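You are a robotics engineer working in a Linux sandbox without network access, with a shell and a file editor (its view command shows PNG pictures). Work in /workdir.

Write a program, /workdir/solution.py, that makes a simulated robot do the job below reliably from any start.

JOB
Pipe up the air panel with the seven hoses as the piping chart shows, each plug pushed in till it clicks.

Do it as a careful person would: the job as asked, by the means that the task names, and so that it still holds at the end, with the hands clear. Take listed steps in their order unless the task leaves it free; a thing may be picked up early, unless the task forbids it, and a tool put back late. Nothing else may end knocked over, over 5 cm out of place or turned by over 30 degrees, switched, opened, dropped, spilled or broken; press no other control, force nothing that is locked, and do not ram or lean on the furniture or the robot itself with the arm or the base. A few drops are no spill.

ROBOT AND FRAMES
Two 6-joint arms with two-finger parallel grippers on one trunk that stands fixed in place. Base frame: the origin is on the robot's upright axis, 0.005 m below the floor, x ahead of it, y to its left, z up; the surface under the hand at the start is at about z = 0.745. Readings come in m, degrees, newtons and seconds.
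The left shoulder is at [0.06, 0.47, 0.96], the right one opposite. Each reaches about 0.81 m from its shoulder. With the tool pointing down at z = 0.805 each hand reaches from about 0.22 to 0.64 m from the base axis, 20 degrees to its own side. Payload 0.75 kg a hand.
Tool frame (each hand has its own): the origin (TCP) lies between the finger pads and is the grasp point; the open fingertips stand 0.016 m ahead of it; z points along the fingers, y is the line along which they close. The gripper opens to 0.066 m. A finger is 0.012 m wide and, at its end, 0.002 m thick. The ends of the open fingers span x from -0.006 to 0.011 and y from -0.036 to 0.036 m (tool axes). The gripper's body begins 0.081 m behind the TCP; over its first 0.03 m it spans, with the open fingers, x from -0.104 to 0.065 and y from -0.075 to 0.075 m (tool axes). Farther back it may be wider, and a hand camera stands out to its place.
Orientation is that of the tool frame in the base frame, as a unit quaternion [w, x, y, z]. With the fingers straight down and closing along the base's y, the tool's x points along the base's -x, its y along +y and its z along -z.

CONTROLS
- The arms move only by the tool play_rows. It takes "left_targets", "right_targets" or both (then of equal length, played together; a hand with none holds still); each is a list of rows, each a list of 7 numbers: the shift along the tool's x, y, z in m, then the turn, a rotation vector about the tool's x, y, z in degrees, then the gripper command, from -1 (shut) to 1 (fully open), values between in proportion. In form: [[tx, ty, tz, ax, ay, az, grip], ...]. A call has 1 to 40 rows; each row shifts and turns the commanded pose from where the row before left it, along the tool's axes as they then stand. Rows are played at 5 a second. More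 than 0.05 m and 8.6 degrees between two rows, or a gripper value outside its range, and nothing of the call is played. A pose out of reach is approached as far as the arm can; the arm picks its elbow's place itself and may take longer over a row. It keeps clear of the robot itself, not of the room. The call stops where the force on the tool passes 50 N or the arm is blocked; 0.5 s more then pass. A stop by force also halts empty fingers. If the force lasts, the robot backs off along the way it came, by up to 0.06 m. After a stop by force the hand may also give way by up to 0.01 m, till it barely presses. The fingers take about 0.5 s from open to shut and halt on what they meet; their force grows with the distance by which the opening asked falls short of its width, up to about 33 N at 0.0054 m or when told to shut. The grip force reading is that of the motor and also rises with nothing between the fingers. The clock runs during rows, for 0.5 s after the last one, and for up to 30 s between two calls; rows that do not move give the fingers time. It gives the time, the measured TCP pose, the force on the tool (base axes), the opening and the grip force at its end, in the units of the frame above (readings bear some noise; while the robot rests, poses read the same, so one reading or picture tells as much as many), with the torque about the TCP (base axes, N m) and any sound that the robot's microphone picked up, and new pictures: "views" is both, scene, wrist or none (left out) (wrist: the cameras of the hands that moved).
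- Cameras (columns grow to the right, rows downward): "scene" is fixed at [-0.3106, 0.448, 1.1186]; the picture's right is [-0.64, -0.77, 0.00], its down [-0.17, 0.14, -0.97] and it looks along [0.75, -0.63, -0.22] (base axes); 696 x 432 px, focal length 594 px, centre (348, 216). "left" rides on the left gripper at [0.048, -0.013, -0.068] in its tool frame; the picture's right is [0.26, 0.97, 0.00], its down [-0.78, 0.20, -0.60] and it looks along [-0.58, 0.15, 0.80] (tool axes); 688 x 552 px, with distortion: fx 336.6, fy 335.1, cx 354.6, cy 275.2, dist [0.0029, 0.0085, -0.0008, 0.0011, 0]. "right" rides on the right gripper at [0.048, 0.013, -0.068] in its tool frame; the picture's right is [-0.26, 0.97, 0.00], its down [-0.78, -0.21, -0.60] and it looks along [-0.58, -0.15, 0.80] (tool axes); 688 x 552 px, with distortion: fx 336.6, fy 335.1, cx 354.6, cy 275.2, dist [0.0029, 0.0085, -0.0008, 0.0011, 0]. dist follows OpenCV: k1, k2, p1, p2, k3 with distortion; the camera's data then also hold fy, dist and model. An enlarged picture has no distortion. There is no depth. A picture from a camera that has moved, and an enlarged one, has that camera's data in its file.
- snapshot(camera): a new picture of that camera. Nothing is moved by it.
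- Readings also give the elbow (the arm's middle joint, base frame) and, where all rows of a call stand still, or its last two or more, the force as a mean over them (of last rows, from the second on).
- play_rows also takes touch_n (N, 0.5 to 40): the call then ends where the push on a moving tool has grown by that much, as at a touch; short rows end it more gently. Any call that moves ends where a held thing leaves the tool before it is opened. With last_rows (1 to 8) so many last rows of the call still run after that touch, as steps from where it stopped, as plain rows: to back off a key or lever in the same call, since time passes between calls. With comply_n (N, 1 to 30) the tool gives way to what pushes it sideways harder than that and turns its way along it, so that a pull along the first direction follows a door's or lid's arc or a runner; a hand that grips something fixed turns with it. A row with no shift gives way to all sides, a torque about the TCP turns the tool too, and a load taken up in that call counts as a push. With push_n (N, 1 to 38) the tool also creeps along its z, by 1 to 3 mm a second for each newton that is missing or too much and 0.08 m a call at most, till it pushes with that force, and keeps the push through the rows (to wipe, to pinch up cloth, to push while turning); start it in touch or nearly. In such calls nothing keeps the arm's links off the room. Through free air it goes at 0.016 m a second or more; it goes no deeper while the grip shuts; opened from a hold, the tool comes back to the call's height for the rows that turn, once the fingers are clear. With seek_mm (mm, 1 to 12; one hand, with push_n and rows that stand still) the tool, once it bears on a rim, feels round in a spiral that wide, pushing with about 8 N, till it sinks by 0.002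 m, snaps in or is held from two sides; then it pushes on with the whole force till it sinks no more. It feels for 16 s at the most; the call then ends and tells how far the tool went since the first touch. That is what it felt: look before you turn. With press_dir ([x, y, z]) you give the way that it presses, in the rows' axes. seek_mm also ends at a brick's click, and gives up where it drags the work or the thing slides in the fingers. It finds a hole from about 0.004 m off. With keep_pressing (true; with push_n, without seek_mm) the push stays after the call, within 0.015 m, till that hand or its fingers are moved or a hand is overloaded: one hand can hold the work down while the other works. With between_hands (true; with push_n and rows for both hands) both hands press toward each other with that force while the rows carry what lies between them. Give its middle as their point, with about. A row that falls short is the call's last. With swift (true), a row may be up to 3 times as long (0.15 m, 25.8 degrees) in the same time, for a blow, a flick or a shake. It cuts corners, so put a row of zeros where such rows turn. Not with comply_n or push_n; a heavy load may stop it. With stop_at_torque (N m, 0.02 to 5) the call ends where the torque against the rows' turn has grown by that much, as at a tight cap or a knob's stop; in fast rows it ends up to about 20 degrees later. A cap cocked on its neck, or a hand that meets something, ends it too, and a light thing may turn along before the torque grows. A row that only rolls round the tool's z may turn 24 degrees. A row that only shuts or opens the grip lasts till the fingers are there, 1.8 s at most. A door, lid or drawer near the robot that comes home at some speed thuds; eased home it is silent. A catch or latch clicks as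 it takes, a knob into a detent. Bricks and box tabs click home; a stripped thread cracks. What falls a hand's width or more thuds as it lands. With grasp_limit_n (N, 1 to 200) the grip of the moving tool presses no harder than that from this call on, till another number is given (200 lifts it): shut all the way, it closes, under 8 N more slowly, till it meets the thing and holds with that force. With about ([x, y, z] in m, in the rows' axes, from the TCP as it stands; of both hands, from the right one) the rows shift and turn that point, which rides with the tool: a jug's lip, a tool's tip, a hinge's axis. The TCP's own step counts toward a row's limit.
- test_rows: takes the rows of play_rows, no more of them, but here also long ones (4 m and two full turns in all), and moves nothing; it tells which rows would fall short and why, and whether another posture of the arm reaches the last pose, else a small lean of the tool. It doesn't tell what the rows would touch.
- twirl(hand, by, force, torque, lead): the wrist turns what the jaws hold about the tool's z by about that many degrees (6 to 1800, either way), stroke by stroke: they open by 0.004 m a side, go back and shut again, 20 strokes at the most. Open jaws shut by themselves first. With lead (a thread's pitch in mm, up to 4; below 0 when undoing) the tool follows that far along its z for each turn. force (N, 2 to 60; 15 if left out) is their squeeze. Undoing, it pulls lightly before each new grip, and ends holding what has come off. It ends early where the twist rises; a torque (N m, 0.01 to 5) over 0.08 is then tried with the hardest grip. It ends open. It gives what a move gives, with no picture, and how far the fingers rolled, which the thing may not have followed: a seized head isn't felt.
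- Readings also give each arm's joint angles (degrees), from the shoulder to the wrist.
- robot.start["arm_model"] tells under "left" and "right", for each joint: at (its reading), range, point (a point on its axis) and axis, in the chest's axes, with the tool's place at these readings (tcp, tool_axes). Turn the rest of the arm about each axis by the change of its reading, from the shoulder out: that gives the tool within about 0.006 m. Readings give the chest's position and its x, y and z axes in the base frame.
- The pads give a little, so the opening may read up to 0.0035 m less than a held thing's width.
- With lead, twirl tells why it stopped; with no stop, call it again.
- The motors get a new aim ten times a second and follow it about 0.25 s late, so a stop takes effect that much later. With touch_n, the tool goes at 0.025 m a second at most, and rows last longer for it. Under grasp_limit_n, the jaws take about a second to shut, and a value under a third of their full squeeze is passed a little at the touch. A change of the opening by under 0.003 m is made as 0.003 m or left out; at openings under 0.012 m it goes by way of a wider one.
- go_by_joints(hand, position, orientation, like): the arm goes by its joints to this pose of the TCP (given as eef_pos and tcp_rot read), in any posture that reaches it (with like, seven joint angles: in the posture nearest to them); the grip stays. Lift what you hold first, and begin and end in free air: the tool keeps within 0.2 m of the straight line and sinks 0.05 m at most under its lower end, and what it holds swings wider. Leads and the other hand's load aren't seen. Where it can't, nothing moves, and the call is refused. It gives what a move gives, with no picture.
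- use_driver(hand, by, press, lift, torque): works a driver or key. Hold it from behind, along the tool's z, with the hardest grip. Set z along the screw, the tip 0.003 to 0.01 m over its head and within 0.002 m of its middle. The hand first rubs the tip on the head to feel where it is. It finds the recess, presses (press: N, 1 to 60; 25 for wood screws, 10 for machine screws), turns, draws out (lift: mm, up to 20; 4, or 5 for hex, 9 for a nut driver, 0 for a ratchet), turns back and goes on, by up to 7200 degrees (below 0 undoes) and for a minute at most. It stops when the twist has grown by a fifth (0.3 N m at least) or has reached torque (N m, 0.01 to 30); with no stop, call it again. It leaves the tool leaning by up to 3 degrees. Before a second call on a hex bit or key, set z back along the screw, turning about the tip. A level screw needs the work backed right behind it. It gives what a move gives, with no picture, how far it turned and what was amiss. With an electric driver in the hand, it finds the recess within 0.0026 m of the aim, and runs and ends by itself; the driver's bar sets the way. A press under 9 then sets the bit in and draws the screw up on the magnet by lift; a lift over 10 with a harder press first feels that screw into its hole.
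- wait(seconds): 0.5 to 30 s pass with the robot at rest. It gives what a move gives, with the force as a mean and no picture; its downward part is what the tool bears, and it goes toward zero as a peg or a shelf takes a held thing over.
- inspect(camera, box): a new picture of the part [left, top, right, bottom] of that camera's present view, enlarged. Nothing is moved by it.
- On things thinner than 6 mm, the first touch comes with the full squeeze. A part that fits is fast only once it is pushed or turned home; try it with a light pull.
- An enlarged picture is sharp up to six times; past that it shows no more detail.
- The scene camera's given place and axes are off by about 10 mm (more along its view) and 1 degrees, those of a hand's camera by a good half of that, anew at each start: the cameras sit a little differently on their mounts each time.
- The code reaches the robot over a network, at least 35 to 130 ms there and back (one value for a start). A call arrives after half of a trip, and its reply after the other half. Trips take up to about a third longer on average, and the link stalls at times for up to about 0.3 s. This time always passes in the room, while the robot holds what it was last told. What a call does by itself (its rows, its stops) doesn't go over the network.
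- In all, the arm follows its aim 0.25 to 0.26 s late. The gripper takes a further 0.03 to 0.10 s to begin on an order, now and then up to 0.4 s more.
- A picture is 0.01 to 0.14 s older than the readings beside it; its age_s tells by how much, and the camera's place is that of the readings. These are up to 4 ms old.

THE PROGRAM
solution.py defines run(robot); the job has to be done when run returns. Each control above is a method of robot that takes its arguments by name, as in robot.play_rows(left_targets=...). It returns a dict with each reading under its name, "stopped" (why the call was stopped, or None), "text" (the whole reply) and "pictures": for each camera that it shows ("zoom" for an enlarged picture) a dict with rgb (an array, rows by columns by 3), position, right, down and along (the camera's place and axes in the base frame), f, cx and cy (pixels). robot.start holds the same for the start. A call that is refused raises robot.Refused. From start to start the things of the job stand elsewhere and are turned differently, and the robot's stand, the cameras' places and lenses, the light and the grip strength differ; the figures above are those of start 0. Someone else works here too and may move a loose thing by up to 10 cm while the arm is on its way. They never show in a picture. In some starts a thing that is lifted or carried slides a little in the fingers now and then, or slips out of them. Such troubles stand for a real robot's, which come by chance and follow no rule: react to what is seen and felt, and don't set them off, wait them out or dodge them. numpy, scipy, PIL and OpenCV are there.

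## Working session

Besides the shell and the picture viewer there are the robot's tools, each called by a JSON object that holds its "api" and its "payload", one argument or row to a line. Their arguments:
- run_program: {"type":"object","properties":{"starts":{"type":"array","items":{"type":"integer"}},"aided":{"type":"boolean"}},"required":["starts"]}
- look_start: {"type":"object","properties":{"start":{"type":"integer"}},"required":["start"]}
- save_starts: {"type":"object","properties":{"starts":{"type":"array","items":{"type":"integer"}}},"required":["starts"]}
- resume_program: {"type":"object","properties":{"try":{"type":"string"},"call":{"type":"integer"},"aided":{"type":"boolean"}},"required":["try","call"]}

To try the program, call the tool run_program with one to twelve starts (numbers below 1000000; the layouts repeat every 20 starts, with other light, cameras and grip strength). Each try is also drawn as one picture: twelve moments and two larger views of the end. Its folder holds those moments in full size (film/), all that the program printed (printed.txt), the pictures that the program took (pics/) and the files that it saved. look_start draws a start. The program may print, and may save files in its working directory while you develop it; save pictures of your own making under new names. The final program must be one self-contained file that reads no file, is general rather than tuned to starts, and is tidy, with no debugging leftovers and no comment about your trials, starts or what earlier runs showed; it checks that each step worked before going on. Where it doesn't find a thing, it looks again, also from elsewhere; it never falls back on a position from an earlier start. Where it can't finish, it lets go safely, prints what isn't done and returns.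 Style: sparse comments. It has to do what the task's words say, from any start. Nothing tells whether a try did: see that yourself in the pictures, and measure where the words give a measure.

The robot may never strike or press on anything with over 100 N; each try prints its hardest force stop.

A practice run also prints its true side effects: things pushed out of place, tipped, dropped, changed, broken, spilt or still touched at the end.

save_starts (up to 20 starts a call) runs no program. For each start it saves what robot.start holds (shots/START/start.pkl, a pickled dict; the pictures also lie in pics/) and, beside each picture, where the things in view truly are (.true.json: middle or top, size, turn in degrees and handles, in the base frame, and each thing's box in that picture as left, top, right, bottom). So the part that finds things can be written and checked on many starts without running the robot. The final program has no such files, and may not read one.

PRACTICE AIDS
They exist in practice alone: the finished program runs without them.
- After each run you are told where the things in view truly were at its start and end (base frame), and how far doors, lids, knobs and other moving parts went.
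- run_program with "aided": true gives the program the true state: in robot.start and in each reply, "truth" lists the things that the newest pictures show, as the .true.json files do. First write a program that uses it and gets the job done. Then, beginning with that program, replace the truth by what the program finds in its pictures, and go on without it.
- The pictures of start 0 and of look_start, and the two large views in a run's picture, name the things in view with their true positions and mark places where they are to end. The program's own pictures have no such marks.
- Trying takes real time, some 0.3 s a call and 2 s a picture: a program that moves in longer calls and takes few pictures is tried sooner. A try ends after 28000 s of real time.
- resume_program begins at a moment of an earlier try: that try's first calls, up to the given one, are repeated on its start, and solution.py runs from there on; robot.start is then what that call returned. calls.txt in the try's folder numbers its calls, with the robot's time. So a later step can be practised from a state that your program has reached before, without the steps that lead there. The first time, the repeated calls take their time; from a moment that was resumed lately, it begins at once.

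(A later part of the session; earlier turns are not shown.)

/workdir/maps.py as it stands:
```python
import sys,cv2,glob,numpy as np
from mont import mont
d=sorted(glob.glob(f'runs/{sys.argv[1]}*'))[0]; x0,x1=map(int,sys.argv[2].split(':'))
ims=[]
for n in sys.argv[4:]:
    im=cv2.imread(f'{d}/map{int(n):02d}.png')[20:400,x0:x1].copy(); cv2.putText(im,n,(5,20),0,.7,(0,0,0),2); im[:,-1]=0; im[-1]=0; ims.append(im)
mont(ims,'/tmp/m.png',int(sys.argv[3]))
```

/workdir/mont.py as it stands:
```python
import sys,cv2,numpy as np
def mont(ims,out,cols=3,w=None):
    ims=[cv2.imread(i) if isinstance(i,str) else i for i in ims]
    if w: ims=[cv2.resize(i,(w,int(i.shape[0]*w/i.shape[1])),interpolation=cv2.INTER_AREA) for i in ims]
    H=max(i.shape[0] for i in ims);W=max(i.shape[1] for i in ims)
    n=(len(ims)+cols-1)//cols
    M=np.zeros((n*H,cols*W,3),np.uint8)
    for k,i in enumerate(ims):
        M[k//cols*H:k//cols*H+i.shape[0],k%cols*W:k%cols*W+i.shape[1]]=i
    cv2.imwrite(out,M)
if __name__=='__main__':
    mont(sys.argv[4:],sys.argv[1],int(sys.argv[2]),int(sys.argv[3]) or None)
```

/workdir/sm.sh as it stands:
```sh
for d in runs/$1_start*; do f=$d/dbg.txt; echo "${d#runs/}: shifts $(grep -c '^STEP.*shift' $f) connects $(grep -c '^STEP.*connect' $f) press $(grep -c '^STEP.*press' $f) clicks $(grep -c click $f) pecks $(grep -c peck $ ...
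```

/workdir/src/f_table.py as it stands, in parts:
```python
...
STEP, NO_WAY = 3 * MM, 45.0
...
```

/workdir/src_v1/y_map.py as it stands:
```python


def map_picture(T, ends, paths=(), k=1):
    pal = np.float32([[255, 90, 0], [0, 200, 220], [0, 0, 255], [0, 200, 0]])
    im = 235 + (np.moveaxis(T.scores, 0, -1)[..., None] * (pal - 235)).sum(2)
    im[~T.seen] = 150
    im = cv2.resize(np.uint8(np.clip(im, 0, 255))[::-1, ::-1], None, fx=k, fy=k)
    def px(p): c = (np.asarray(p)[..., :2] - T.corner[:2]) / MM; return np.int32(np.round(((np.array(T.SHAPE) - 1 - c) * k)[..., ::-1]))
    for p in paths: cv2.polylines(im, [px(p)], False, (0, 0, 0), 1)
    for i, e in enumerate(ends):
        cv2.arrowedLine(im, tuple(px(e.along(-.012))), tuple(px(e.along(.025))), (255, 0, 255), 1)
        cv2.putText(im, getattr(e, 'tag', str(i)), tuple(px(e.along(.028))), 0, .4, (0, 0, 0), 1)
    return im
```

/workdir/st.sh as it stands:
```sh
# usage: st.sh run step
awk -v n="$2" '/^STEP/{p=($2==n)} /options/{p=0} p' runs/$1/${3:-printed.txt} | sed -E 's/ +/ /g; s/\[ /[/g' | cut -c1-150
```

{"api": "run_program", "payload": {
  "starts": [12,14,15,16,17,18,19,20,22]
}}

```text
start 12: the program ran to its end; ended at 1023 s after 568 calls; force stops 0; side effects: none; picture: runs/021_start12/film.png
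truly, at the start (base frame, m): blue hose middle [0.409, 0.048, 0.742]; blue plug middle [0.497, 0.109, 0.745], turned -86.0 degrees; blue plug middle [0.538, 0.06, 0.745], turned -68.0 degrees; blue hose middle [0.414, 0.233, 0.742]; blue plug middle [0.472, 0.327, 0.745], turned -23.0 degrees; blue plug middle [0.52, 0.296, 0.745], turned -51.0 degrees; yellow hose middle [0.318, 0.329, 0.742]; yellow plug middle [0.374, 0.419, 0.745], turned -48.0 degrees; yellow plug middle [0.418, 0.325, 0.745], turned -71.0 degrees; yellow hose middle [0.442, -0.107, 0.742]; yellow plug middle [0.497, -0.047, 0.745], turned -86.0 degrees; yellow plug middle [0.553, -0.11, 0.745], turned -81.0 degrees; yellow hose middle [0.428, 0.155, 0.742]; yellow plug middle [0.465, 0.239, 0.745], turned -49.0 degrees; yellow plug middle [0.528, 0.184, 0.745], turned -63.0 degrees; red hose middle [0.45, -0.328, 0.742]
truly, at the end (base frame, m): blue hose middle [0.442, 0.177, 0.755]; blue plug middle [0.53, 0.303, 0.769], turned -85.0 degrees; blue plug middle [0.55, 0.066, 0.769], turned -86.0 degrees; blue hose middle [0.408, 0.411, 0.754]; blue plug middle [0.52, 0.436, 0.769], turned -84.0 degrees; blue plug middle [0.525, 0.38, 0.77], turned -86.0 degrees; yellow hose middle [0.443, 0.29, 0.755]; yellow plug middle [0.527, 0.342, 0.769], turned -85.0 degrees; yellow plug middle [0.535, 0.254, 0.769], turned -86.0 degrees; yellow hose middle [0.462, 0.068, 0.76]; yellow plug middle [0.545, 0.126, 0.769], turned -85.0 degrees; yellow plug middle [0.554, 0.028, 0.77], turned -85.0 degrees; yellow hose middle [0.452, 0.177, 0.757]; yellow plug middle [0.538, 0.216, 0.769], turned -85.0 degrees; yellow plug middle [0.542, 0.164, 0.769], turned -85.0 degrees; red hose middle [0.462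, -0.062, 0.758]

start 14: the program ran to its end; ended at 1148 s after 642 calls; force stops 0; side effects: none; picture: runs/021_start14/film.png
truly, at the start (base frame, m): blue hose middle [0.342, -0.184, 0.735]; blue plug middle [0.444, -0.153, 0.739], turned -78.0 degrees; blue plug middle [0.469, -0.195, 0.739], turned -93.0 degrees; blue hose middle [0.41, 0.184, 0.735]; blue plug middle [0.513, 0.124, 0.739], turned -135.0 degrees; blue plug middle [0.446, 0.062, 0.739], turned -161.0 degrees; yellow hose middle [0.287, 0.077, 0.735]; yellow plug middle [0.333, 0.16, 0.739], turned -38.0 degrees; yellow plug middle [0.36, 0.129, 0.739], turned -43.0 degrees; yellow hose middle [0.314, -0.277, 0.738]; yellow plug middle [0.419, -0.308, 0.739], turned -117.0 degrees; yellow plug middle [0.346, -0.361, 0.739], turned -133.0 degrees; yellow hose middle [0.348, -0.028, 0.735]; yellow plug middle [0.406, 0.048, 0.739], turned -51.0 degrees; yellow plug middle [0.454, -0.042, 0.739], turned -90.0 degrees; red hose middle [0.323, -0.371, 0.735]
truly, at the end (base frame, m): blue hose middle [0.402, -0.057, 0.75]; blue plug middle [0.51, 0.051, 0.763], turned -95.0 degrees; blue hose middle [0.405, 0.167, 0.748]; blue plug middle [0.521, 0.186, 0.763], turned -95.0 degrees; blue plug middle [0.516, 0.128, 0.763], turned -95.0 degrees; yellow hose middle [0.42, 0.05, 0.75]; yellow plug middle [0.512, 0.09, 0.763], turned -94.0 degrees; yellow plug middle [0.505, 0.002, 0.763], turned -95.0 degrees; yellow hose middle [0.403, -0.171, 0.749]; yellow hose middle [0.412, -0.05, 0.75]; yellow plug middle [0.502, -0.037, 0.763], turned -95.0 degrees; yellow plug middle [0.498, -0.089, 0.763], turned -95.0 degrees; red hose middle [0.381, -0.305, 0.748];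 green hose middle [0.38, -0.371, 0.75]; green plug middle [0.48, -0.303, 0.763], turned -95.0 degrees; green plug middle [0.467, -0.458, 0.763], turned -95.0 degrees

start 15: the program ran to its end; ended at 1092 s after 600 calls; force stops 1, the hardest at 52 N; side effects: none; picture: runs/021_start15/film.png
truly, at the start (base frame, m): blue hose middle [0.315, 0.143, 0.743]; blue plug middle [0.441, 0.149, 0.747], turned -75.0 degrees; blue plug middle [0.41, 0.105, 0.747], turned -86.0 degrees; blue hose middle [0.275, 0.284, 0.743]; blue plug middle [0.382, 0.299, 0.747], turned -99.0 degrees; blue plug middle [0.398, 0.273, 0.747], turned -85.0 degrees; yellow hose middle [0.434, 0.343, 0.743]; yellow plug middle [0.514, 0.365, 0.747], turned -63.0 degrees; yellow plug middle [0.507, 0.274, 0.747], turned -94.0 degrees; yellow hose middle [0.377, -0.039, 0.745]; yellow plug middle [0.447, -0.055, 0.747], turned -122.0 degrees; yellow plug middle [0.475, -0.04, 0.747], turned -92.0 degrees; yellow hose middle [0.406, 0.23, 0.745]; yellow plug middle [0.495, 0.196, 0.747], turned -115.0 degrees; yellow plug middle [0.484, 0.218, 0.747], turned -89.0 degrees; red hose middle [0.441, -0.299, 0.744]
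truly, at the end (base frame, m): blue hose middle [0.439, 0.205, 0.753]; blue plug middle [0.524, 0.33, 0.77], turned -83.0 degrees; blue plug middle [0.551, 0.1, 0.77], turned -84.0 degrees; blue hose middle [0.397, 0.421, 0.756]; blue plug middle [0.508, 0.458, 0.77], turned -83.0 degrees; blue plug middle [0.514, 0.403, 0.77], turned -84.0 degrees; yellow hose middle [0.446, 0.346, 0.756]; yellow plug middle [0.519, 0.367, 0.77], turned -84.0 degrees; yellow hose middle [0.475, 0.116, 0.763]; yellow plug middle [0.544, 0.158, 0.77], turned 93.0 degrees; yellow plug middle [0.555, 0.064, 0.77], turned -84.0 degrees; yellow hose middle [0.449, 0.21, 0.757]; yellow plug middle [0.534, 0.245, 0.769], turned -84.0 degrees; yellow plug middle [0.54, 0.195, 0.77], turned -84.0 degrees; red hose middle [0.467, -0.028, 0.761]; red plug middle [0.56, 0.027, 0.77], turned -83.0 degrees
Trying again: something is in the way
Trying again: the plug has slid in the fingers
Trying again: the plug isn't seen in the fingers

start 16: the program ran to its end; ended at 1120 s after 578 calls; force stops 0; side effects: none; picture: runs/021_start16/film.png
truly, at the start (base frame, m): blue hose middle [0.369, -0.089, 0.734]; blue plug middle [0.477, -0.072, 0.738], turned -94.0 degrees; blue plug middle [0.49, -0.109, 0.738], turned -94.0 degrees; blue hose middle [0.359, 0.191, 0.734]; blue plug middle [0.482, 0.19, 0.738], turned -103.0 degrees; blue plug middle [0.439, 0.095, 0.738], turned -137.0 degrees; yellow hose middle [0.4, 0.277, 0.735]; yellow plug middle [0.495, 0.3, 0.738], turned -89.0 degrees; yellow plug middle [0.482, 0.236, 0.738], turned -109.0 degrees; yellow hose middle [0.34, -0.314, 0.736]; yellow plug middle [0.419, -0.285, 0.738], turned -89.0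 degrees; yellow plug middle [0.435, -0.305, 0.738], turned -71.0 degrees; yellow hose middle [0.375, 0.004, 0.735]; yellow plug middle [0.459, 0.025, 0.738], turned -109.0 degrees; yellow plug middle [0.467, -0.01, 0.738], turned -82.0 degrees; red hose middle [0.29, -0.337, 0.735]
truly, at the end (base frame, m): blue hose middle [0.445, -0.001, 0.748]; blue plug middle [0.552, 0.105, 0.761], turned -93.0 degrees; blue plug middle [0.537, -0.125, 0.761], turned -94.0 degrees; blue hose middle [0.444, 0.215, 0.747]; blue plug middle [0.559, 0.235, 0.761], turned -94.0 degrees; blue plug middle [0.556, 0.179, 0.762], turned -93.0 degrees; yellow hose middle [0.463, 0.101, 0.748]; yellow plug middle [0.553, 0.142, 0.761], turned -93.0 degrees; yellow plug middle [0.549, 0.058, 0.761], turned -94.0 degrees; yellow hose middle [0.451, -0.106, 0.749]; yellow plug middle [0.54, -0.067, 0.761], turned -93.0 degrees; yellow plug middle [0.535, -0.162, 0.761], turned -94.0 degrees; yellow hose middle [0.456, -0.005, 0.75]; yellow plug middle [0.546, 0.021, 0.761], turned -93.0 degrees; yellow plug middle [0.543, -0.03, 0.761], turned -94.0 degrees; red hose middle [0.45, -0.233, 0.753]
Trying again: the plug isn't where it was

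start 17: the program ran to its end; ended at 905 s after 501 calls; force stops 0; side effects: none; picture: runs/021_start17/film.png
truly, at the start (base frame, m): blue hose middle [0.43, 0.118, 0.738]; blue plug middle [0.542, 0.095, 0.737], turned -111.0 degrees; blue plug middle [0.525, 0.05, 0.737], turned -111.0 degrees; blue hose middle [0.322, 0.345, 0.734]; blue plug middle [0.43, 0.328, 0.738], turned -122.0 degrees; blue plug middle [0.428, 0.281, 0.737], turned -108.0 degrees; yellow hose middle [0.411, 0.391, 0.736]; yellow plug middle [0.492, 0.443, 0.737], turned -70.0 degrees; yellow plug middle [0.501, 0.394, 0.737], turned -71.0 degrees; yellow hose middle [0.428, -0.033, 0.734]; yellow plug middle [0.513, -0.078, 0.737], turned -131.0 degrees; yellow plug middle [0.479, -0.106, 0.737], turned -127.0 degrees; yellow hose middle [0.398, 0.21, 0.734]; yellow plug middle [0.485, 0.175, 0.737], turned -127.0 degrees; yellow plug middle [0.456, 0.137, 0.737], turned -126.0 degrees; red hose middle [0.426, -0.28, 0.734]
truly, at the end (base frame, m): blue hose middle [0.45, 0.169, 0.746]; blue plug middle [0.547, 0.28, 0.76], turned -87.0 degrees; blue plug middle [0.554, 0.05, 0.76], turned -89.0 degrees; blue hose middle [0.429, 0.378, 0.746]; blue plug middle [0.542, 0.41, 0.761], turned -88.0 degrees; yellow hose middle [0.459, 0.274, 0.75]; yellow plug middle [0.548, 0.233, 0.761], turned -88.0 degrees; yellow hose middle [0.483, 0.068, 0.754]; yellow plug middle [0.553, 0.108, 0.761], turned -88.0 degrees; yellow plug middle [0.557, 0.013, 0.76], turned -89.0 degrees; yellow hose middle [0.462, 0.166, 0.748]; yellow plug middle [0.549, 0.195, 0.76], turned -88.0 degrees; yellow plug middle [0.551, 0.145, 0.761], turned -88.0 degrees; red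 hose middle [0.462, -0.072, 0.749]; red plug middle [0.558, -0.025, 0.761], turned -88.0 degrees; red plug middle [0.561, -0.116, 0.761], turned -88.0 degrees

start 18: the program ran to its end; ended at 1240 s after 676 calls; force stops 0; side effects: none; picture: runs/021_start18/film.png
truly, at the start (base frame, m): blue hose middle [0.37, 0.039, 0.744]; blue plug middle [0.494, 0.03, 0.747], turned -80.0 degrees; blue plug middle [0.468, 0.043, 0.746], turned -76.0 degrees; blue hose middle [0.422, 0.372, 0.742]; blue plug middle [0.548, 0.31, 0.746], turned -129.0 degrees; blue plug middle [0.467, 0.288, 0.746], turned -123.0 degrees; yellow hose middle [0.436, 0.481, 0.743]; yellow plug middle [0.528, 0.496, 0.746], turned -98.0 degrees; yellow plug middle [0.523, 0.44, 0.746], turned -103.0 degrees; yellow hose middle [0.4, -0.145, 0.743]; yellow plug middle [0.49, -0.12, 0.746], turned -89.0 degrees; yellow plug middle [0.491, -0.168, 0.746], turned -89.0 degrees; yellow hose middle [0.414, 0.262, 0.743]; yellow plug middle [0.507, 0.221, 0.746], turned -129.0 degrees; yellow plug middle [0.452, 0.179, 0.746], turned -134.0 degrees; red hose middle [0.315, -0.274, 0.742]
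truly, at the end (base frame, m): blue hose middle [0.466, 0.157, 0.754]; blue plug middle [0.56, 0.274, 0.77], turned -88.0 degrees; blue plug middle [0.565, 0.032, 0.77], turned -90.0 degrees; blue hose middle [0.446, 0.366, 0.754]; blue plug middle [0.558, 0.41, 0.77], turned -89.0 degrees; blue plug middle [0.559, 0.352, 0.77], turned -89.0 degrees; yellow hose middle [0.472, 0.265, 0.757]; yellow plug middle [0.559, 0.313, 0.771], turned -88.0 degrees; yellow plug middle [0.561, 0.224, 0.77], turned -89.0 degrees; yellow hose middle [0.498, 0.057, 0.758]; yellow plug middle [0.564, 0.093, 0.771], turned -87.0 degrees; yellow plug middle [0.566, -0.007, 0.77], turned -89.0 degrees; yellow hose middle [0.474, 0.154, 0.758]; yellow plug middle [0.563, 0.185, 0.771], turned -89.0 degrees; yellow plug middle [0.564, 0.132, 0.77], turned -89.0 degrees; red hose middle [0.47, -0.092, 0.758]
Trying again: the fingers don't hold the right thing

start 19: the program ran to its end; ended at 1049 s after 536 calls; force stops 0; side effects: none; picture: runs/021_start19/film.png
truly, at the start (base frame, m): blue hose middle [0.444, 0.12, 0.746]; blue plug middle [0.563, 0.115, 0.75], turned -105.0 degrees; blue plug middle [0.551, 0.069, 0.75], turned -105.0 degrees; blue hose middle [0.407, 0.284, 0.746]; blue plug middle [0.498, 0.337, 0.75], turned -90.0 degrees; blue plug middle [0.538, 0.281, 0.75], turned -78.0 degrees; yellow hose middle [0.422, 0.404, 0.746]; yellow plug middle [0.509, 0.467, 0.75], turned -65.0 degrees; yellow plug middle [0.51, 0.37, 0.75], turned -85.0 degrees; yellow hose middle [0.373, -0.087, 0.746]; yellow plug middle [0.482, -0.063, 0.75], turned -86.0 degrees; yellow plug middle [0.439, -0.141, 0.75], turned -111.0 degrees; yellow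 hose middle [0.384, 0.183, 0.746]; yellow plug middle [0.472, 0.189, 0.75], turned -94.0 degrees; yellow plug middle [0.476, 0.16, 0.75], turned -97.0 degrees; red hose middle [0.472, -0.236, 0.746]
truly, at the end (base frame, m): blue hose middle [0.467, 0.16, 0.759]; blue plug middle [0.569, 0.042, 0.774], turned -89.0 degrees; blue hose middle [0.444, 0.39, 0.759]; blue plug middle [0.558, 0.419, 0.774], turned -88.0 degrees; blue plug middle [0.56, 0.361, 0.774], turned -88.0 degrees; yellow hose middle [0.474, 0.276, 0.759]; yellow plug middle [0.563, 0.233, 0.774], turned -89.0 degrees; yellow hose middle [0.499, 0.042, 0.769]; yellow plug middle [0.567, 0.102, 0.774], turned 100.0 degrees; yellow plug middle [0.571, 0.003, 0.774], turned -88.0 degrees; yellow hose middle [0.477, 0.169, 0.757]; yellow plug middle [0.565, 0.194, 0.774], turned -88.0 degrees; yellow plug middle [0.566, 0.142, 0.774], turned -89.0 degrees; red hose middle [0.476, -0.092, 0.76]; red plug middle [0.572, -0.036, 0.774], turned -88.0 degrees; green hose middle [0.549, -0.161, 0.762]
Trying again: the plug has slid in the fingers
Trying again: the plug has slid in the fingers

start 20: the program ran to its end; ended at 1022 s after 556 calls; force stops 0; side effects: none; picture: runs/021_start20/film.png
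truly, at the start (base frame, m): blue hose middle [0.36, -0.169, 0.748]; blue plug middle [0.478, -0.146, 0.752], turned -100.0 degrees; blue plug middle [0.469, -0.238, 0.752], turned -118.0 degrees; blue hose middle [0.314, 0.054, 0.748]; blue plug middle [0.406, 0.137, 0.752], turned -81.0 degrees; blue plug middle [0.442, -0.013, 0.752], turned -109.0 degrees; yellow hose middle [0.392, 0.09, 0.748]; yellow plug middle [0.489, 0.085, 0.752], turned -104.0 degrees; yellow plug middle [0.474, 0.059, 0.752], turned -95.0 degrees; yellow hose middle [0.376, -0.425, 0.75]; yellow plug middle [0.475, -0.4, 0.752], turned -86.0 degrees; yellow plug middle [0.451, -0.426, 0.752], turned -80.0 degrees; yellow hose middle [0.36, -0.091, 0.748]; yellow plug middle [0.43, -0.04, 0.752], turned -75.0 degrees; yellow plug middle [0.458, -0.069, 0.752], turned -66.0 degrees; red hose middle [0.33, -0.517, 0.748]
truly, at the end (base frame, m): blue hose middle [0.397, -0.092, 0.76]; blue plug middle [0.495, 0.032, 0.776], turned -89.0 degrees; blue plug middle [0.493, -0.217, 0.776], turned -91.0 degrees; blue hose middle [0.379, 0.139, 0.763]; blue plug middle [0.496, 0.172, 0.777], turned -92.0 degrees; blue plug middle [0.495, 0.112, 0.776], turned -91.0 degrees; yellow hose middle [0.406, 0.025, 0.765]; yellow plug middle [0.496, 0.072, 0.777], turned -91.0 degrees; yellow plug middle [0.495, -0.02, 0.776], turned -91.0 degrees; yellow hose middle [0.407, -0.203, 0.761]; yellow plug middle [0.494, -0.154, 0.776], turned -90.0 degrees; yellow plug middle [0.493, -0.257, 0.777], turned -90.0 degrees; yellow hose middle [0.405, -0.085, 0.762]; yellow plug middle [0.495, -0.06, 0.776], turned -90.0 degrees; yellow plug middle [0.494, -0.114, 0.776], turned -90.0 degrees; red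 hose middle [0.393, -0.341, 0.761]
Trying again: the plug isn't where it was

start 22: the program ran to its end; ended at 1151 s after 587 calls; force stops 0; side effects: none; picture: runs/021_start22/film.png
truly, at the start (base frame, m): blue hose middle [0.412, 0.1, 0.738]; blue plug middle [0.531, 0.097, 0.742], turned -103.0 degrees; blue plug middle [0.521, 0.051, 0.742], turned -103.0 degrees; blue hose middle [0.418, 0.24, 0.738]; blue plug middle [0.534, 0.273, 0.742], turned -76.0 degrees; blue plug middle [0.527, 0.25, 0.742], turned -58.0 degrees; yellow hose middle [0.428, 0.369, 0.738]; yellow plug middle [0.495, 0.435, 0.742], turned -71.0 degrees; yellow plug middle [0.529, 0.366, 0.742], turned -82.0 degrees; yellow hose middle [0.316, -0.149, 0.738]; yellow plug middle [0.395, -0.107, 0.742], turned -76.0 degrees; yellow plug middle [0.41, -0.138, 0.742], turned -79.0 degrees; yellow hose middle [0.381, 0.169, 0.74]; yellow plug middle [0.494, 0.178, 0.742], turned -85.0 degrees; yellow plug middle [0.429, 0.096, 0.742], turned -114.0 degrees; red hose middle [0.34, -0.298, 0.738]
truly, at the end (base frame, m): blue hose middle [0.458, 0.142, 0.75]; blue plug middle [0.553, 0.268, 0.767], turned -89.0 degrees; blue plug middle [0.557, 0.022, 0.767], turned -89.0 degrees; blue hose middle [0.437, 0.364, 0.756]; blue plug middle [0.552, 0.347, 0.767], turned 91.0 degrees; blue plug middle [0.551, 0.406, 0.767], turned 91.0 degrees; yellow hose middle [0.465, 0.258, 0.753]; yellow plug middle [0.552, 0.307, 0.767], turned -89.0 degrees; yellow plug middle [0.554, 0.217, 0.767], turned -89.0 degrees; yellow hose middle [0.54, 0.052, 0.754]; yellow plug middle [0.556, 0.084, 0.767], turned -89.0 degrees; yellow plug middle [0.558, -0.018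, 0.766], turned -89.0 degrees; yellow hose middle [0.467, 0.155, 0.755]; yellow plug middle [0.554, 0.177, 0.767], turned -89.0 degrees; yellow plug middle [0.556, 0.123, 0.767], turned -89.0 degrees; red hose middle [0.468, -0.128, 0.755]
```

```bash
cd /workdir && sh sm.sh 021 && cat > ends.py <<'E'
import sys,glob,cv2
from mont import mont
ims=[]
for d in sorted(glob.glob(f'runs/{sys.argv[1]}_*')):
    im=cv2.imread(sorted(glob.glob(d+'/map*.png'))[-1])[20:310,230:990].copy(); cv2.putText(im,d[9:],(5,280),0,.7,(0,0,0),2); im[:,-1]=0; im[-1]=0; ims.append(im)
mont(ims,'/tmp/m.png',3,600)
E
python ends.py 021
```

```text
021_start12: shifts 4 connects 14 press 3 clicks 14 pecks 14 END real 1258 MB 480
021_start14: shifts 3 connects 14 press 5 clicks 14 pecks 14 END real 1349 MB 452
   8 c227 press 0 left AGAIN
   10 c289 press 0 left AGAIN
   11 c323 press 0 left AGAIN
   12 c356 press 0 left AGAIN
021_start15: shifts 1 connects 17 press 7 clicks 14 pecks 15 END real 1354 MB 386
   11 c245 connect yellow [517. 366.] 35 to 2 left 30 -8 sure 77 => TROUBLE something is in the way ['nd): the force on the tool passed its limit at 52 N (the readings', 
   12 c256 connect yellow [517. 366.] 35 to 2 left 30 -8 sure 77 => TROUBLE the plug has slid in the fingers 
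   17 c350 connect yellow [526. 221.] 15 to 6 left 15 0 => TROUBLE the plug isn't seen in the fingers 
021_start16: shifts 9 connects 15 press 1 clicks 14 pecks 14 END real 1401 MB 414
   20 c465 connect red [321. -340.] -55 to 10 right 15 0 => TROUBLE the plug isn't where it was 
021_start17: shifts 4 connects 14 press 0 clicks 14 pecks 14 END real 1184 MB 413
021_start18: shifts 7 connects 14 press 4 clicks 14 pecks 14 END real 1519 MB 357
   15 c389 shift yellow [7, 9] right hose [494. -72.] -> [404. -42.] 0.034 => TROUBLE the fingers don't hold the right thing 
021_start19: shifts 5 connects 16 press 1 clicks 14 pecks 14 END real 1317 MB 437
   11 c259 connect yellow [480. -59.] 5 to 7 left 30 -15 => TROUBLE the plug has slid in the fingers 
   13 c304 connect yellow [507. -62.] -75 to 7 left 30 15 => TROUBLE the plug has slid in the fingers 
021_start20: shifts 7 connects 14 press 1 clicks 14 pecks 15 END real 1253 MB 369
   9 c269 shift yellow [9, 7] right plug [411. -362.] -> [441. -407.] 0.034 => TROUBLE the plug isn't where it was 
021_start22: shifts 10 connects 14 press 0 clicks 14 pecks 14 END real 1400 MB 376
```

View /tmp/m.png

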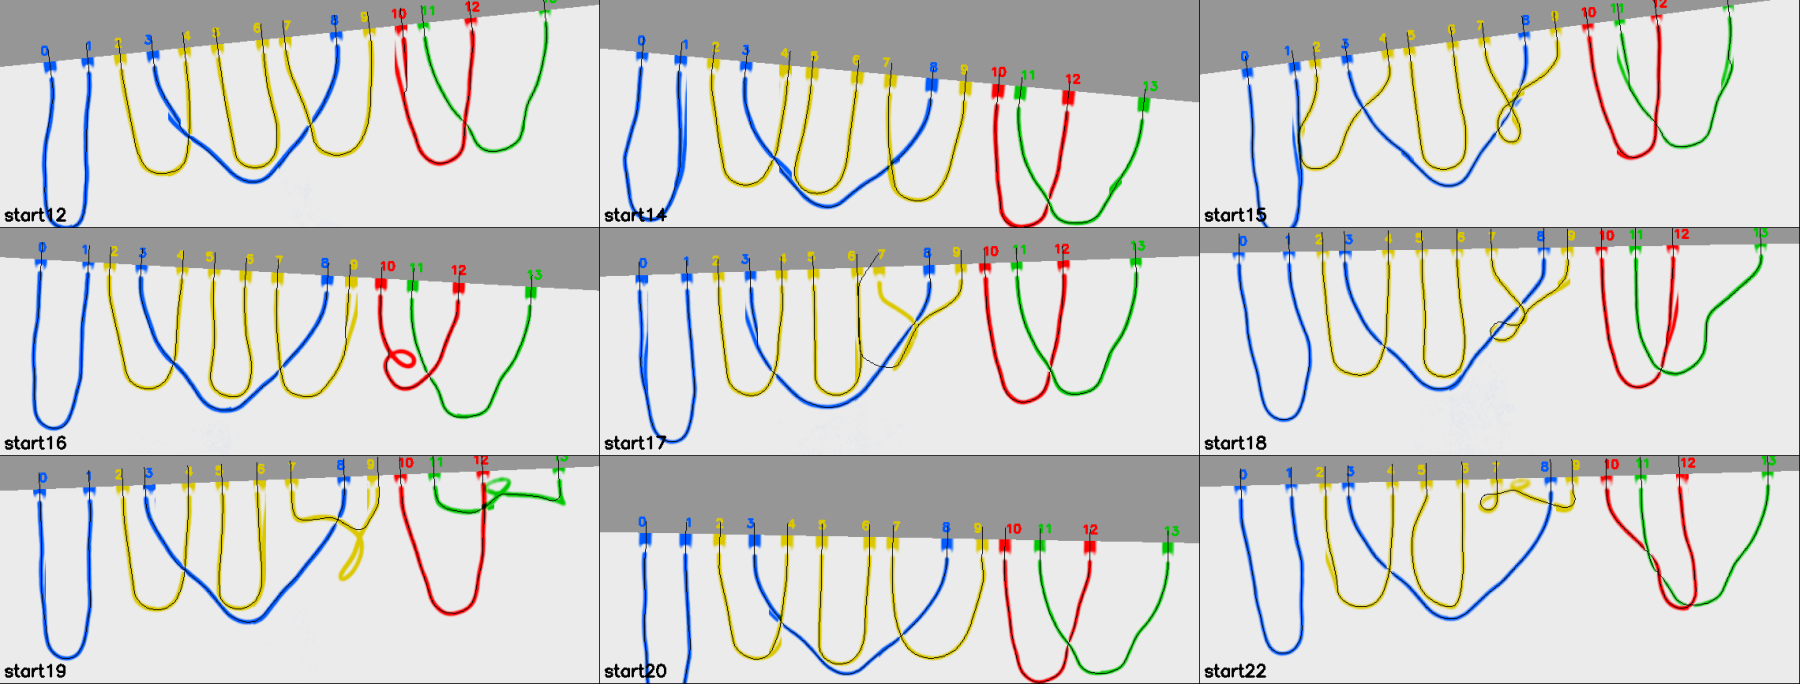

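```bash
cd /workdir && cat > steps.sh <<'E'
grep -E '^(STEP|TROUBLE|GONE)' runs/$1/dbg.txt | sed -E 's/ +/ /g; s/\[ /[/g; s/STEP //; s/ sure 99//; s/ [0-9.]+ call / c/' | cut -c1-90 | awk -v a=${2:-0} -v b=${3:-99} '$1+0>0{n=$1} n>=a&&n<=b'
E
sh steps.sh 021_start19 7 22; python maps.py 021_start19 560:1010 4 7 8 9 10 11 12 13 14 15 16 17 18
```

```text
7 c167 connect blue [550. 75.] -20 to 8 left 20 0
8 c191 connect blue [562. 123.] -5 to 3 left 20 0
9 c214 connect yellow [473. 166.] -5 to 6 left 15 0
10 c237 connect yellow [512. 219.] 40 to 5 left 15 0
11 c259 connect yellow [480. -59.] 5 to 7 left 30 -15
TROUBLE the plug has slid in the fingers ['', '']
12 c280 connect yellow [441. -138.] -25 to 9 right 20 0
13 c304 connect yellow [507. -62.] -75 to 7 left 30 15
TROUBLE the plug has slid in the fingers ['', '']
14 c324 shift yellow [7, 9] left hose [504. -28.] -> [519. 122.] 0.085
15 c340 connect yellow [543. 100.] -50 to 7 left 20 0
16 c366 shift red [10, 12] right plug [518. -153.] -> [338. -3.] 0.034
17 c383 shift green [11, 13] right hose [446. -66.] -> [326. -141.] 0.034
18 c400 connect green [346. -49.] 145 to 11 right 15 0
19 c428 shift green [13, 11] right hose [483. -43.] -> [408. -88.] 0.034
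20 c445 connect green [392. -1.] 120 to 13 right 15 0
21 c473 connect red [475. -158.] -10 to 12 right 15 0
22 c499 connect red [346. -1.] 95 to 10 right 20 0
```

View /tmp/m.png

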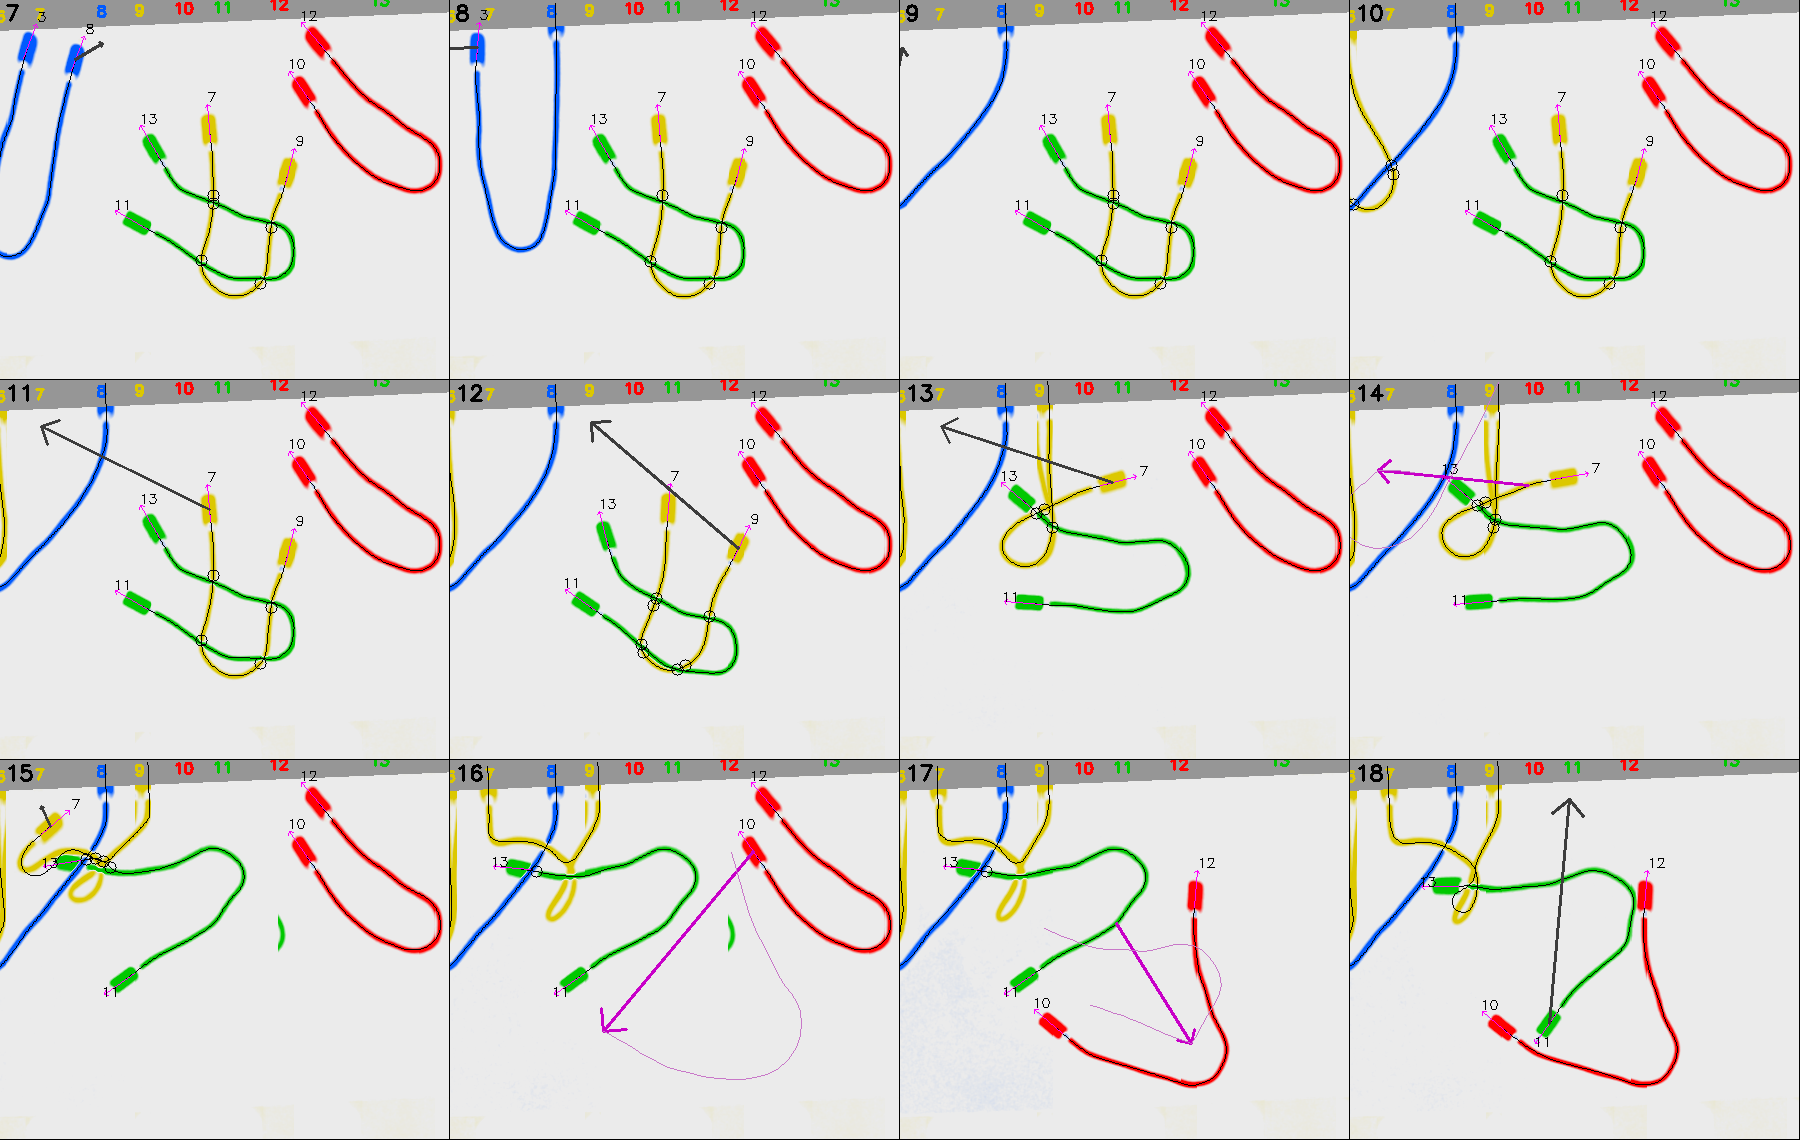

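```bash
cd /workdir && sh st.sh 021_start19 11 dbg.txt; sh st.sh 021_start15 11 dbg.txt; sh st.sh 021_start15 12 dbg.txt; sh st.sh 021_start15 17 dbg.txt; sh steps.sh 021_start22 6 19; python maps.py 021_start22 520:1060 4 6 7 8 9 10 11 12 13
```

```text
STEP 11 462 call 259 connect yellow [480. -59.] 5 to 7 left 30 -15 sure 99
 loose [-3.22 1.35 1.8 ] turn -0.2 tilt -0.4 q 0.95
 down [0.62 -1.57 2.48] down [1.02 -3.49 2.36] width 0.012 30.3
 hold [2.4 0.15 15.7 ] pitch 30.9 q 1.0 0.012
TROUBLE the plug has slid in the fingers ['', '']
STEP 11 433 call 245 connect yellow [517. 366.] 35 to 2 left 30 -8 sure 77
 loose [-3.48 -2.96 -0.44] turn -1.1 tilt -0.0 q 0.98
TROUBLE something is in the way ['nd): the force on the tool passed its limit at 52 N (the readings', '']
STEP 12 457 call 256 connect yellow [517. 366.] 35 to 2 left 30 -8 sure 77
 loose [-3.34 -2.78 -0.74] turn -1.1 tilt -0.0 q 0.98
 down [4.78 6.88 5.8 ] down [5.75 7.53 3.66] width 0.0117 25.7
 hold [8.82 -0.11 9.42] pitch 32.3 q 0.87 0.0117
TROUBLE the plug has slid in the fingers ['', '']
STEP 17 625 call 350 connect yellow [526. 221.] 15 to 6 left 15 0 sure 99
 loose [-4.09 -1.74 -0.19] turn -1.3 tilt 1.0 q 0.95
 down [-0.98 -1.58 0.56] width 0.0117 26.0
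 hold [-4.21 -2.88 14.49] pitch 19.4 q 0.33 0.0117
TROUBLE the plug isn't seen in the fingers ['', '']
6 c139 connect red [414. -204.] 30 to 10 right 15 0
7 c167 connect red [461. -287.] -60 to 12 right 15 0
8 c192 connect green [433. -43.] 25 to 13 right 15 0
9 c220 connect green [403. -3.] 85 to 11 right 15 0
10 c249 shift blue [8, 3] left plug [489. 111.] -> [444. 21.] 0.034
11 c266 connect yellow [472. 174.] 15 to 5 left 15 0
12 c293 shift yellow [6, 5] left hose [391. 200.] -> [436. 305.] 0.085
13 c306 shift yellow [6, 5] left hose [465. 287.] -> [510. 302.] 0.034
14 c318 connect yellow [447. 239.] -130 to 6 left 15 0
15 c342 shift blue [1, 0] left hose [486. 233.] -> [381. 518.] 0.085
16 c358 connect blue [457. 31.] -70 to 3 left 15 0
17 c387 connect blue [486. 52.] -50 to 8 left 20 0 sure 74
18 c420 shift blue [0, 1] left hose [382. 486.] -> [322. 576.] 0.034
19 c437 connect yellow [537. 369.] 10 to 4 left 15 0
```

View /tmp/m.png

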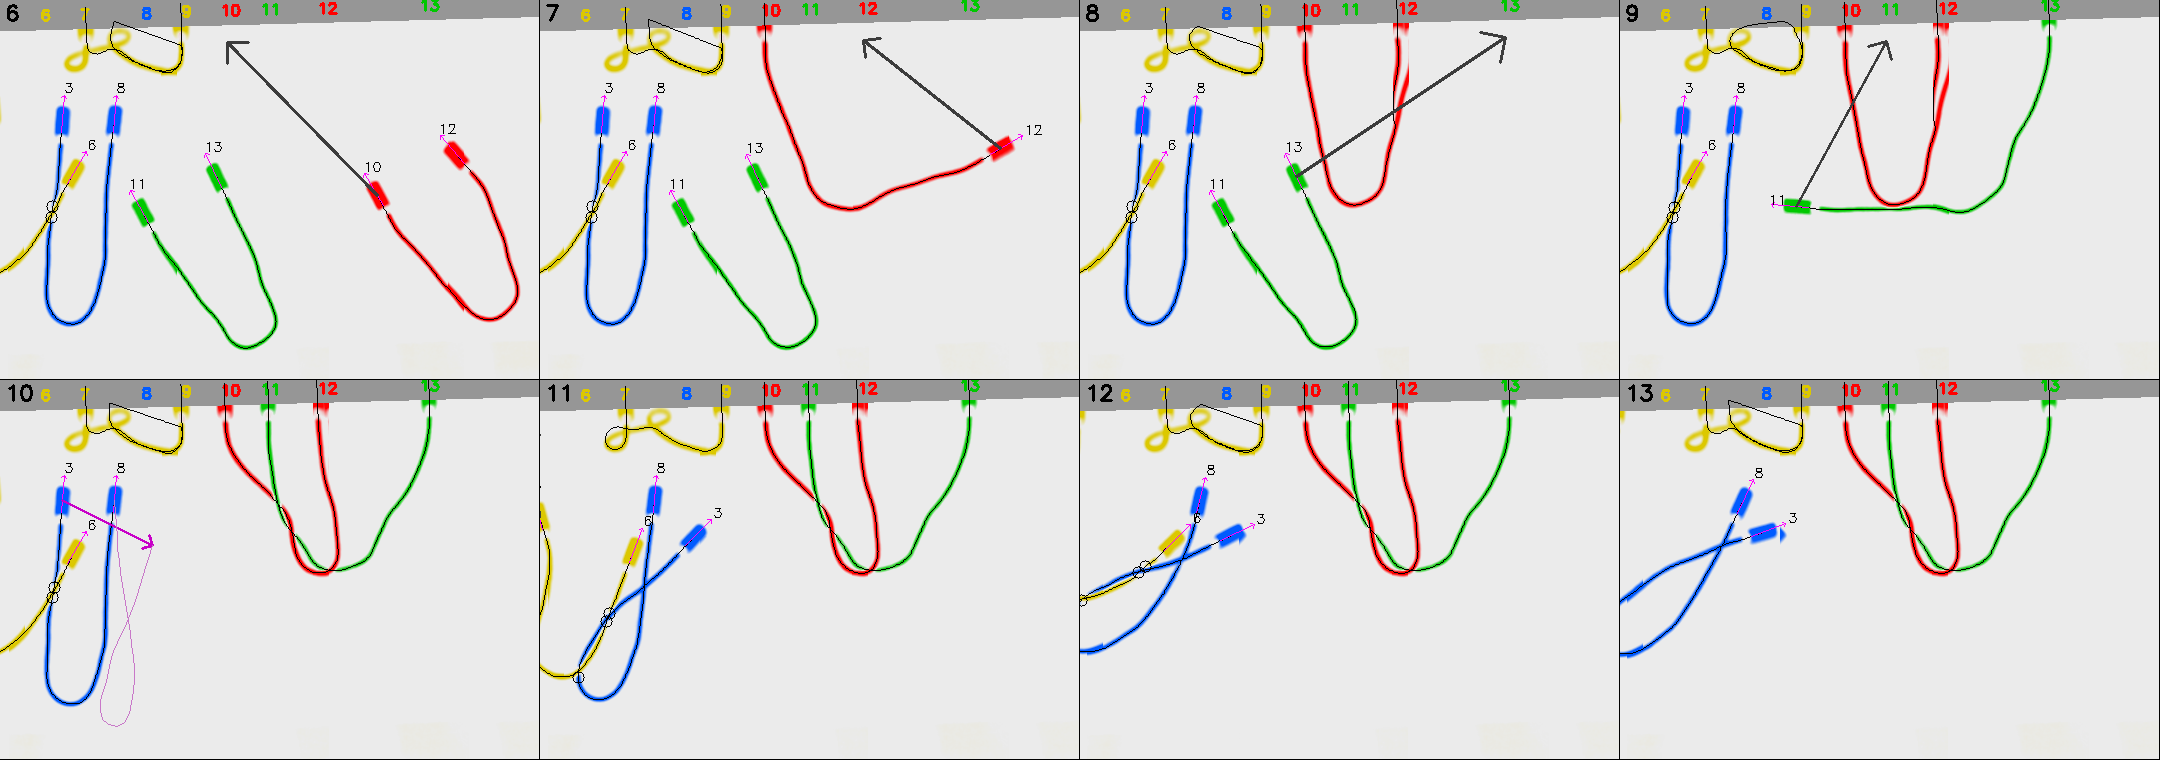

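```bash
cd /workdir && ls && wc -l src/*.py && cat build.sh 2>/dev/null || cat src/build.sh; df -h /workdir | tail -1
```

```text
__pycache__
an1.py
an10.py
an11.py
an12.py
an13.py
an14.py
an15.py
an2.py
an3.py
an4.py
an5.py
an6.py
an7.py
an8.py
an9.py
blue.png
bores.py
build.sh
bx.sh
calls.py
devlib.py
ed.py
ends.py
kin.py
maps.py
mkres.py
mkstate.py
mont.py
off.py
old
pics
pics.py
replay.py
res.pkl
runs
shots
sm.sh
solution.py
src
src_v1
src_v2
st.sh
start0
states
stats.py
steps.sh
t_app.py
t_cal.py
t_loc.py
t_maps.py
t_seat.py
t_seat2.py
t_seat3.py
t_tips.py
tmp
vis0.py
yellow.png
   199 src/a_base.py
   165 src/b_arm.py
   248 src/c_panel.py
    94 src/d_plug.py
    34 src/dev.py
    53 src/e_cal.py
   339 src/f_table.py
   254 src/g_plan.py
   149 src/h_hand.py
   106 src/i_ins.py
   102 src/j_job.py
    38 src/y_cal.py
    22 src/y_dbg.py
    24 src/y_map.py
    42 src/y_pick.py
    10 src/y_res.py
    12 src/z_e1.py
    37 src/z_exp6.py
    12 src/z_exp7.py
    24 src/z_exp8.py
  1964 total
cd /workdir; cat src/[a-j]_*.py src/y_dbg.py src/y_map.py src/dev.py > solution.py
/dev/vda        252G  7.1G   75G   9% /
```

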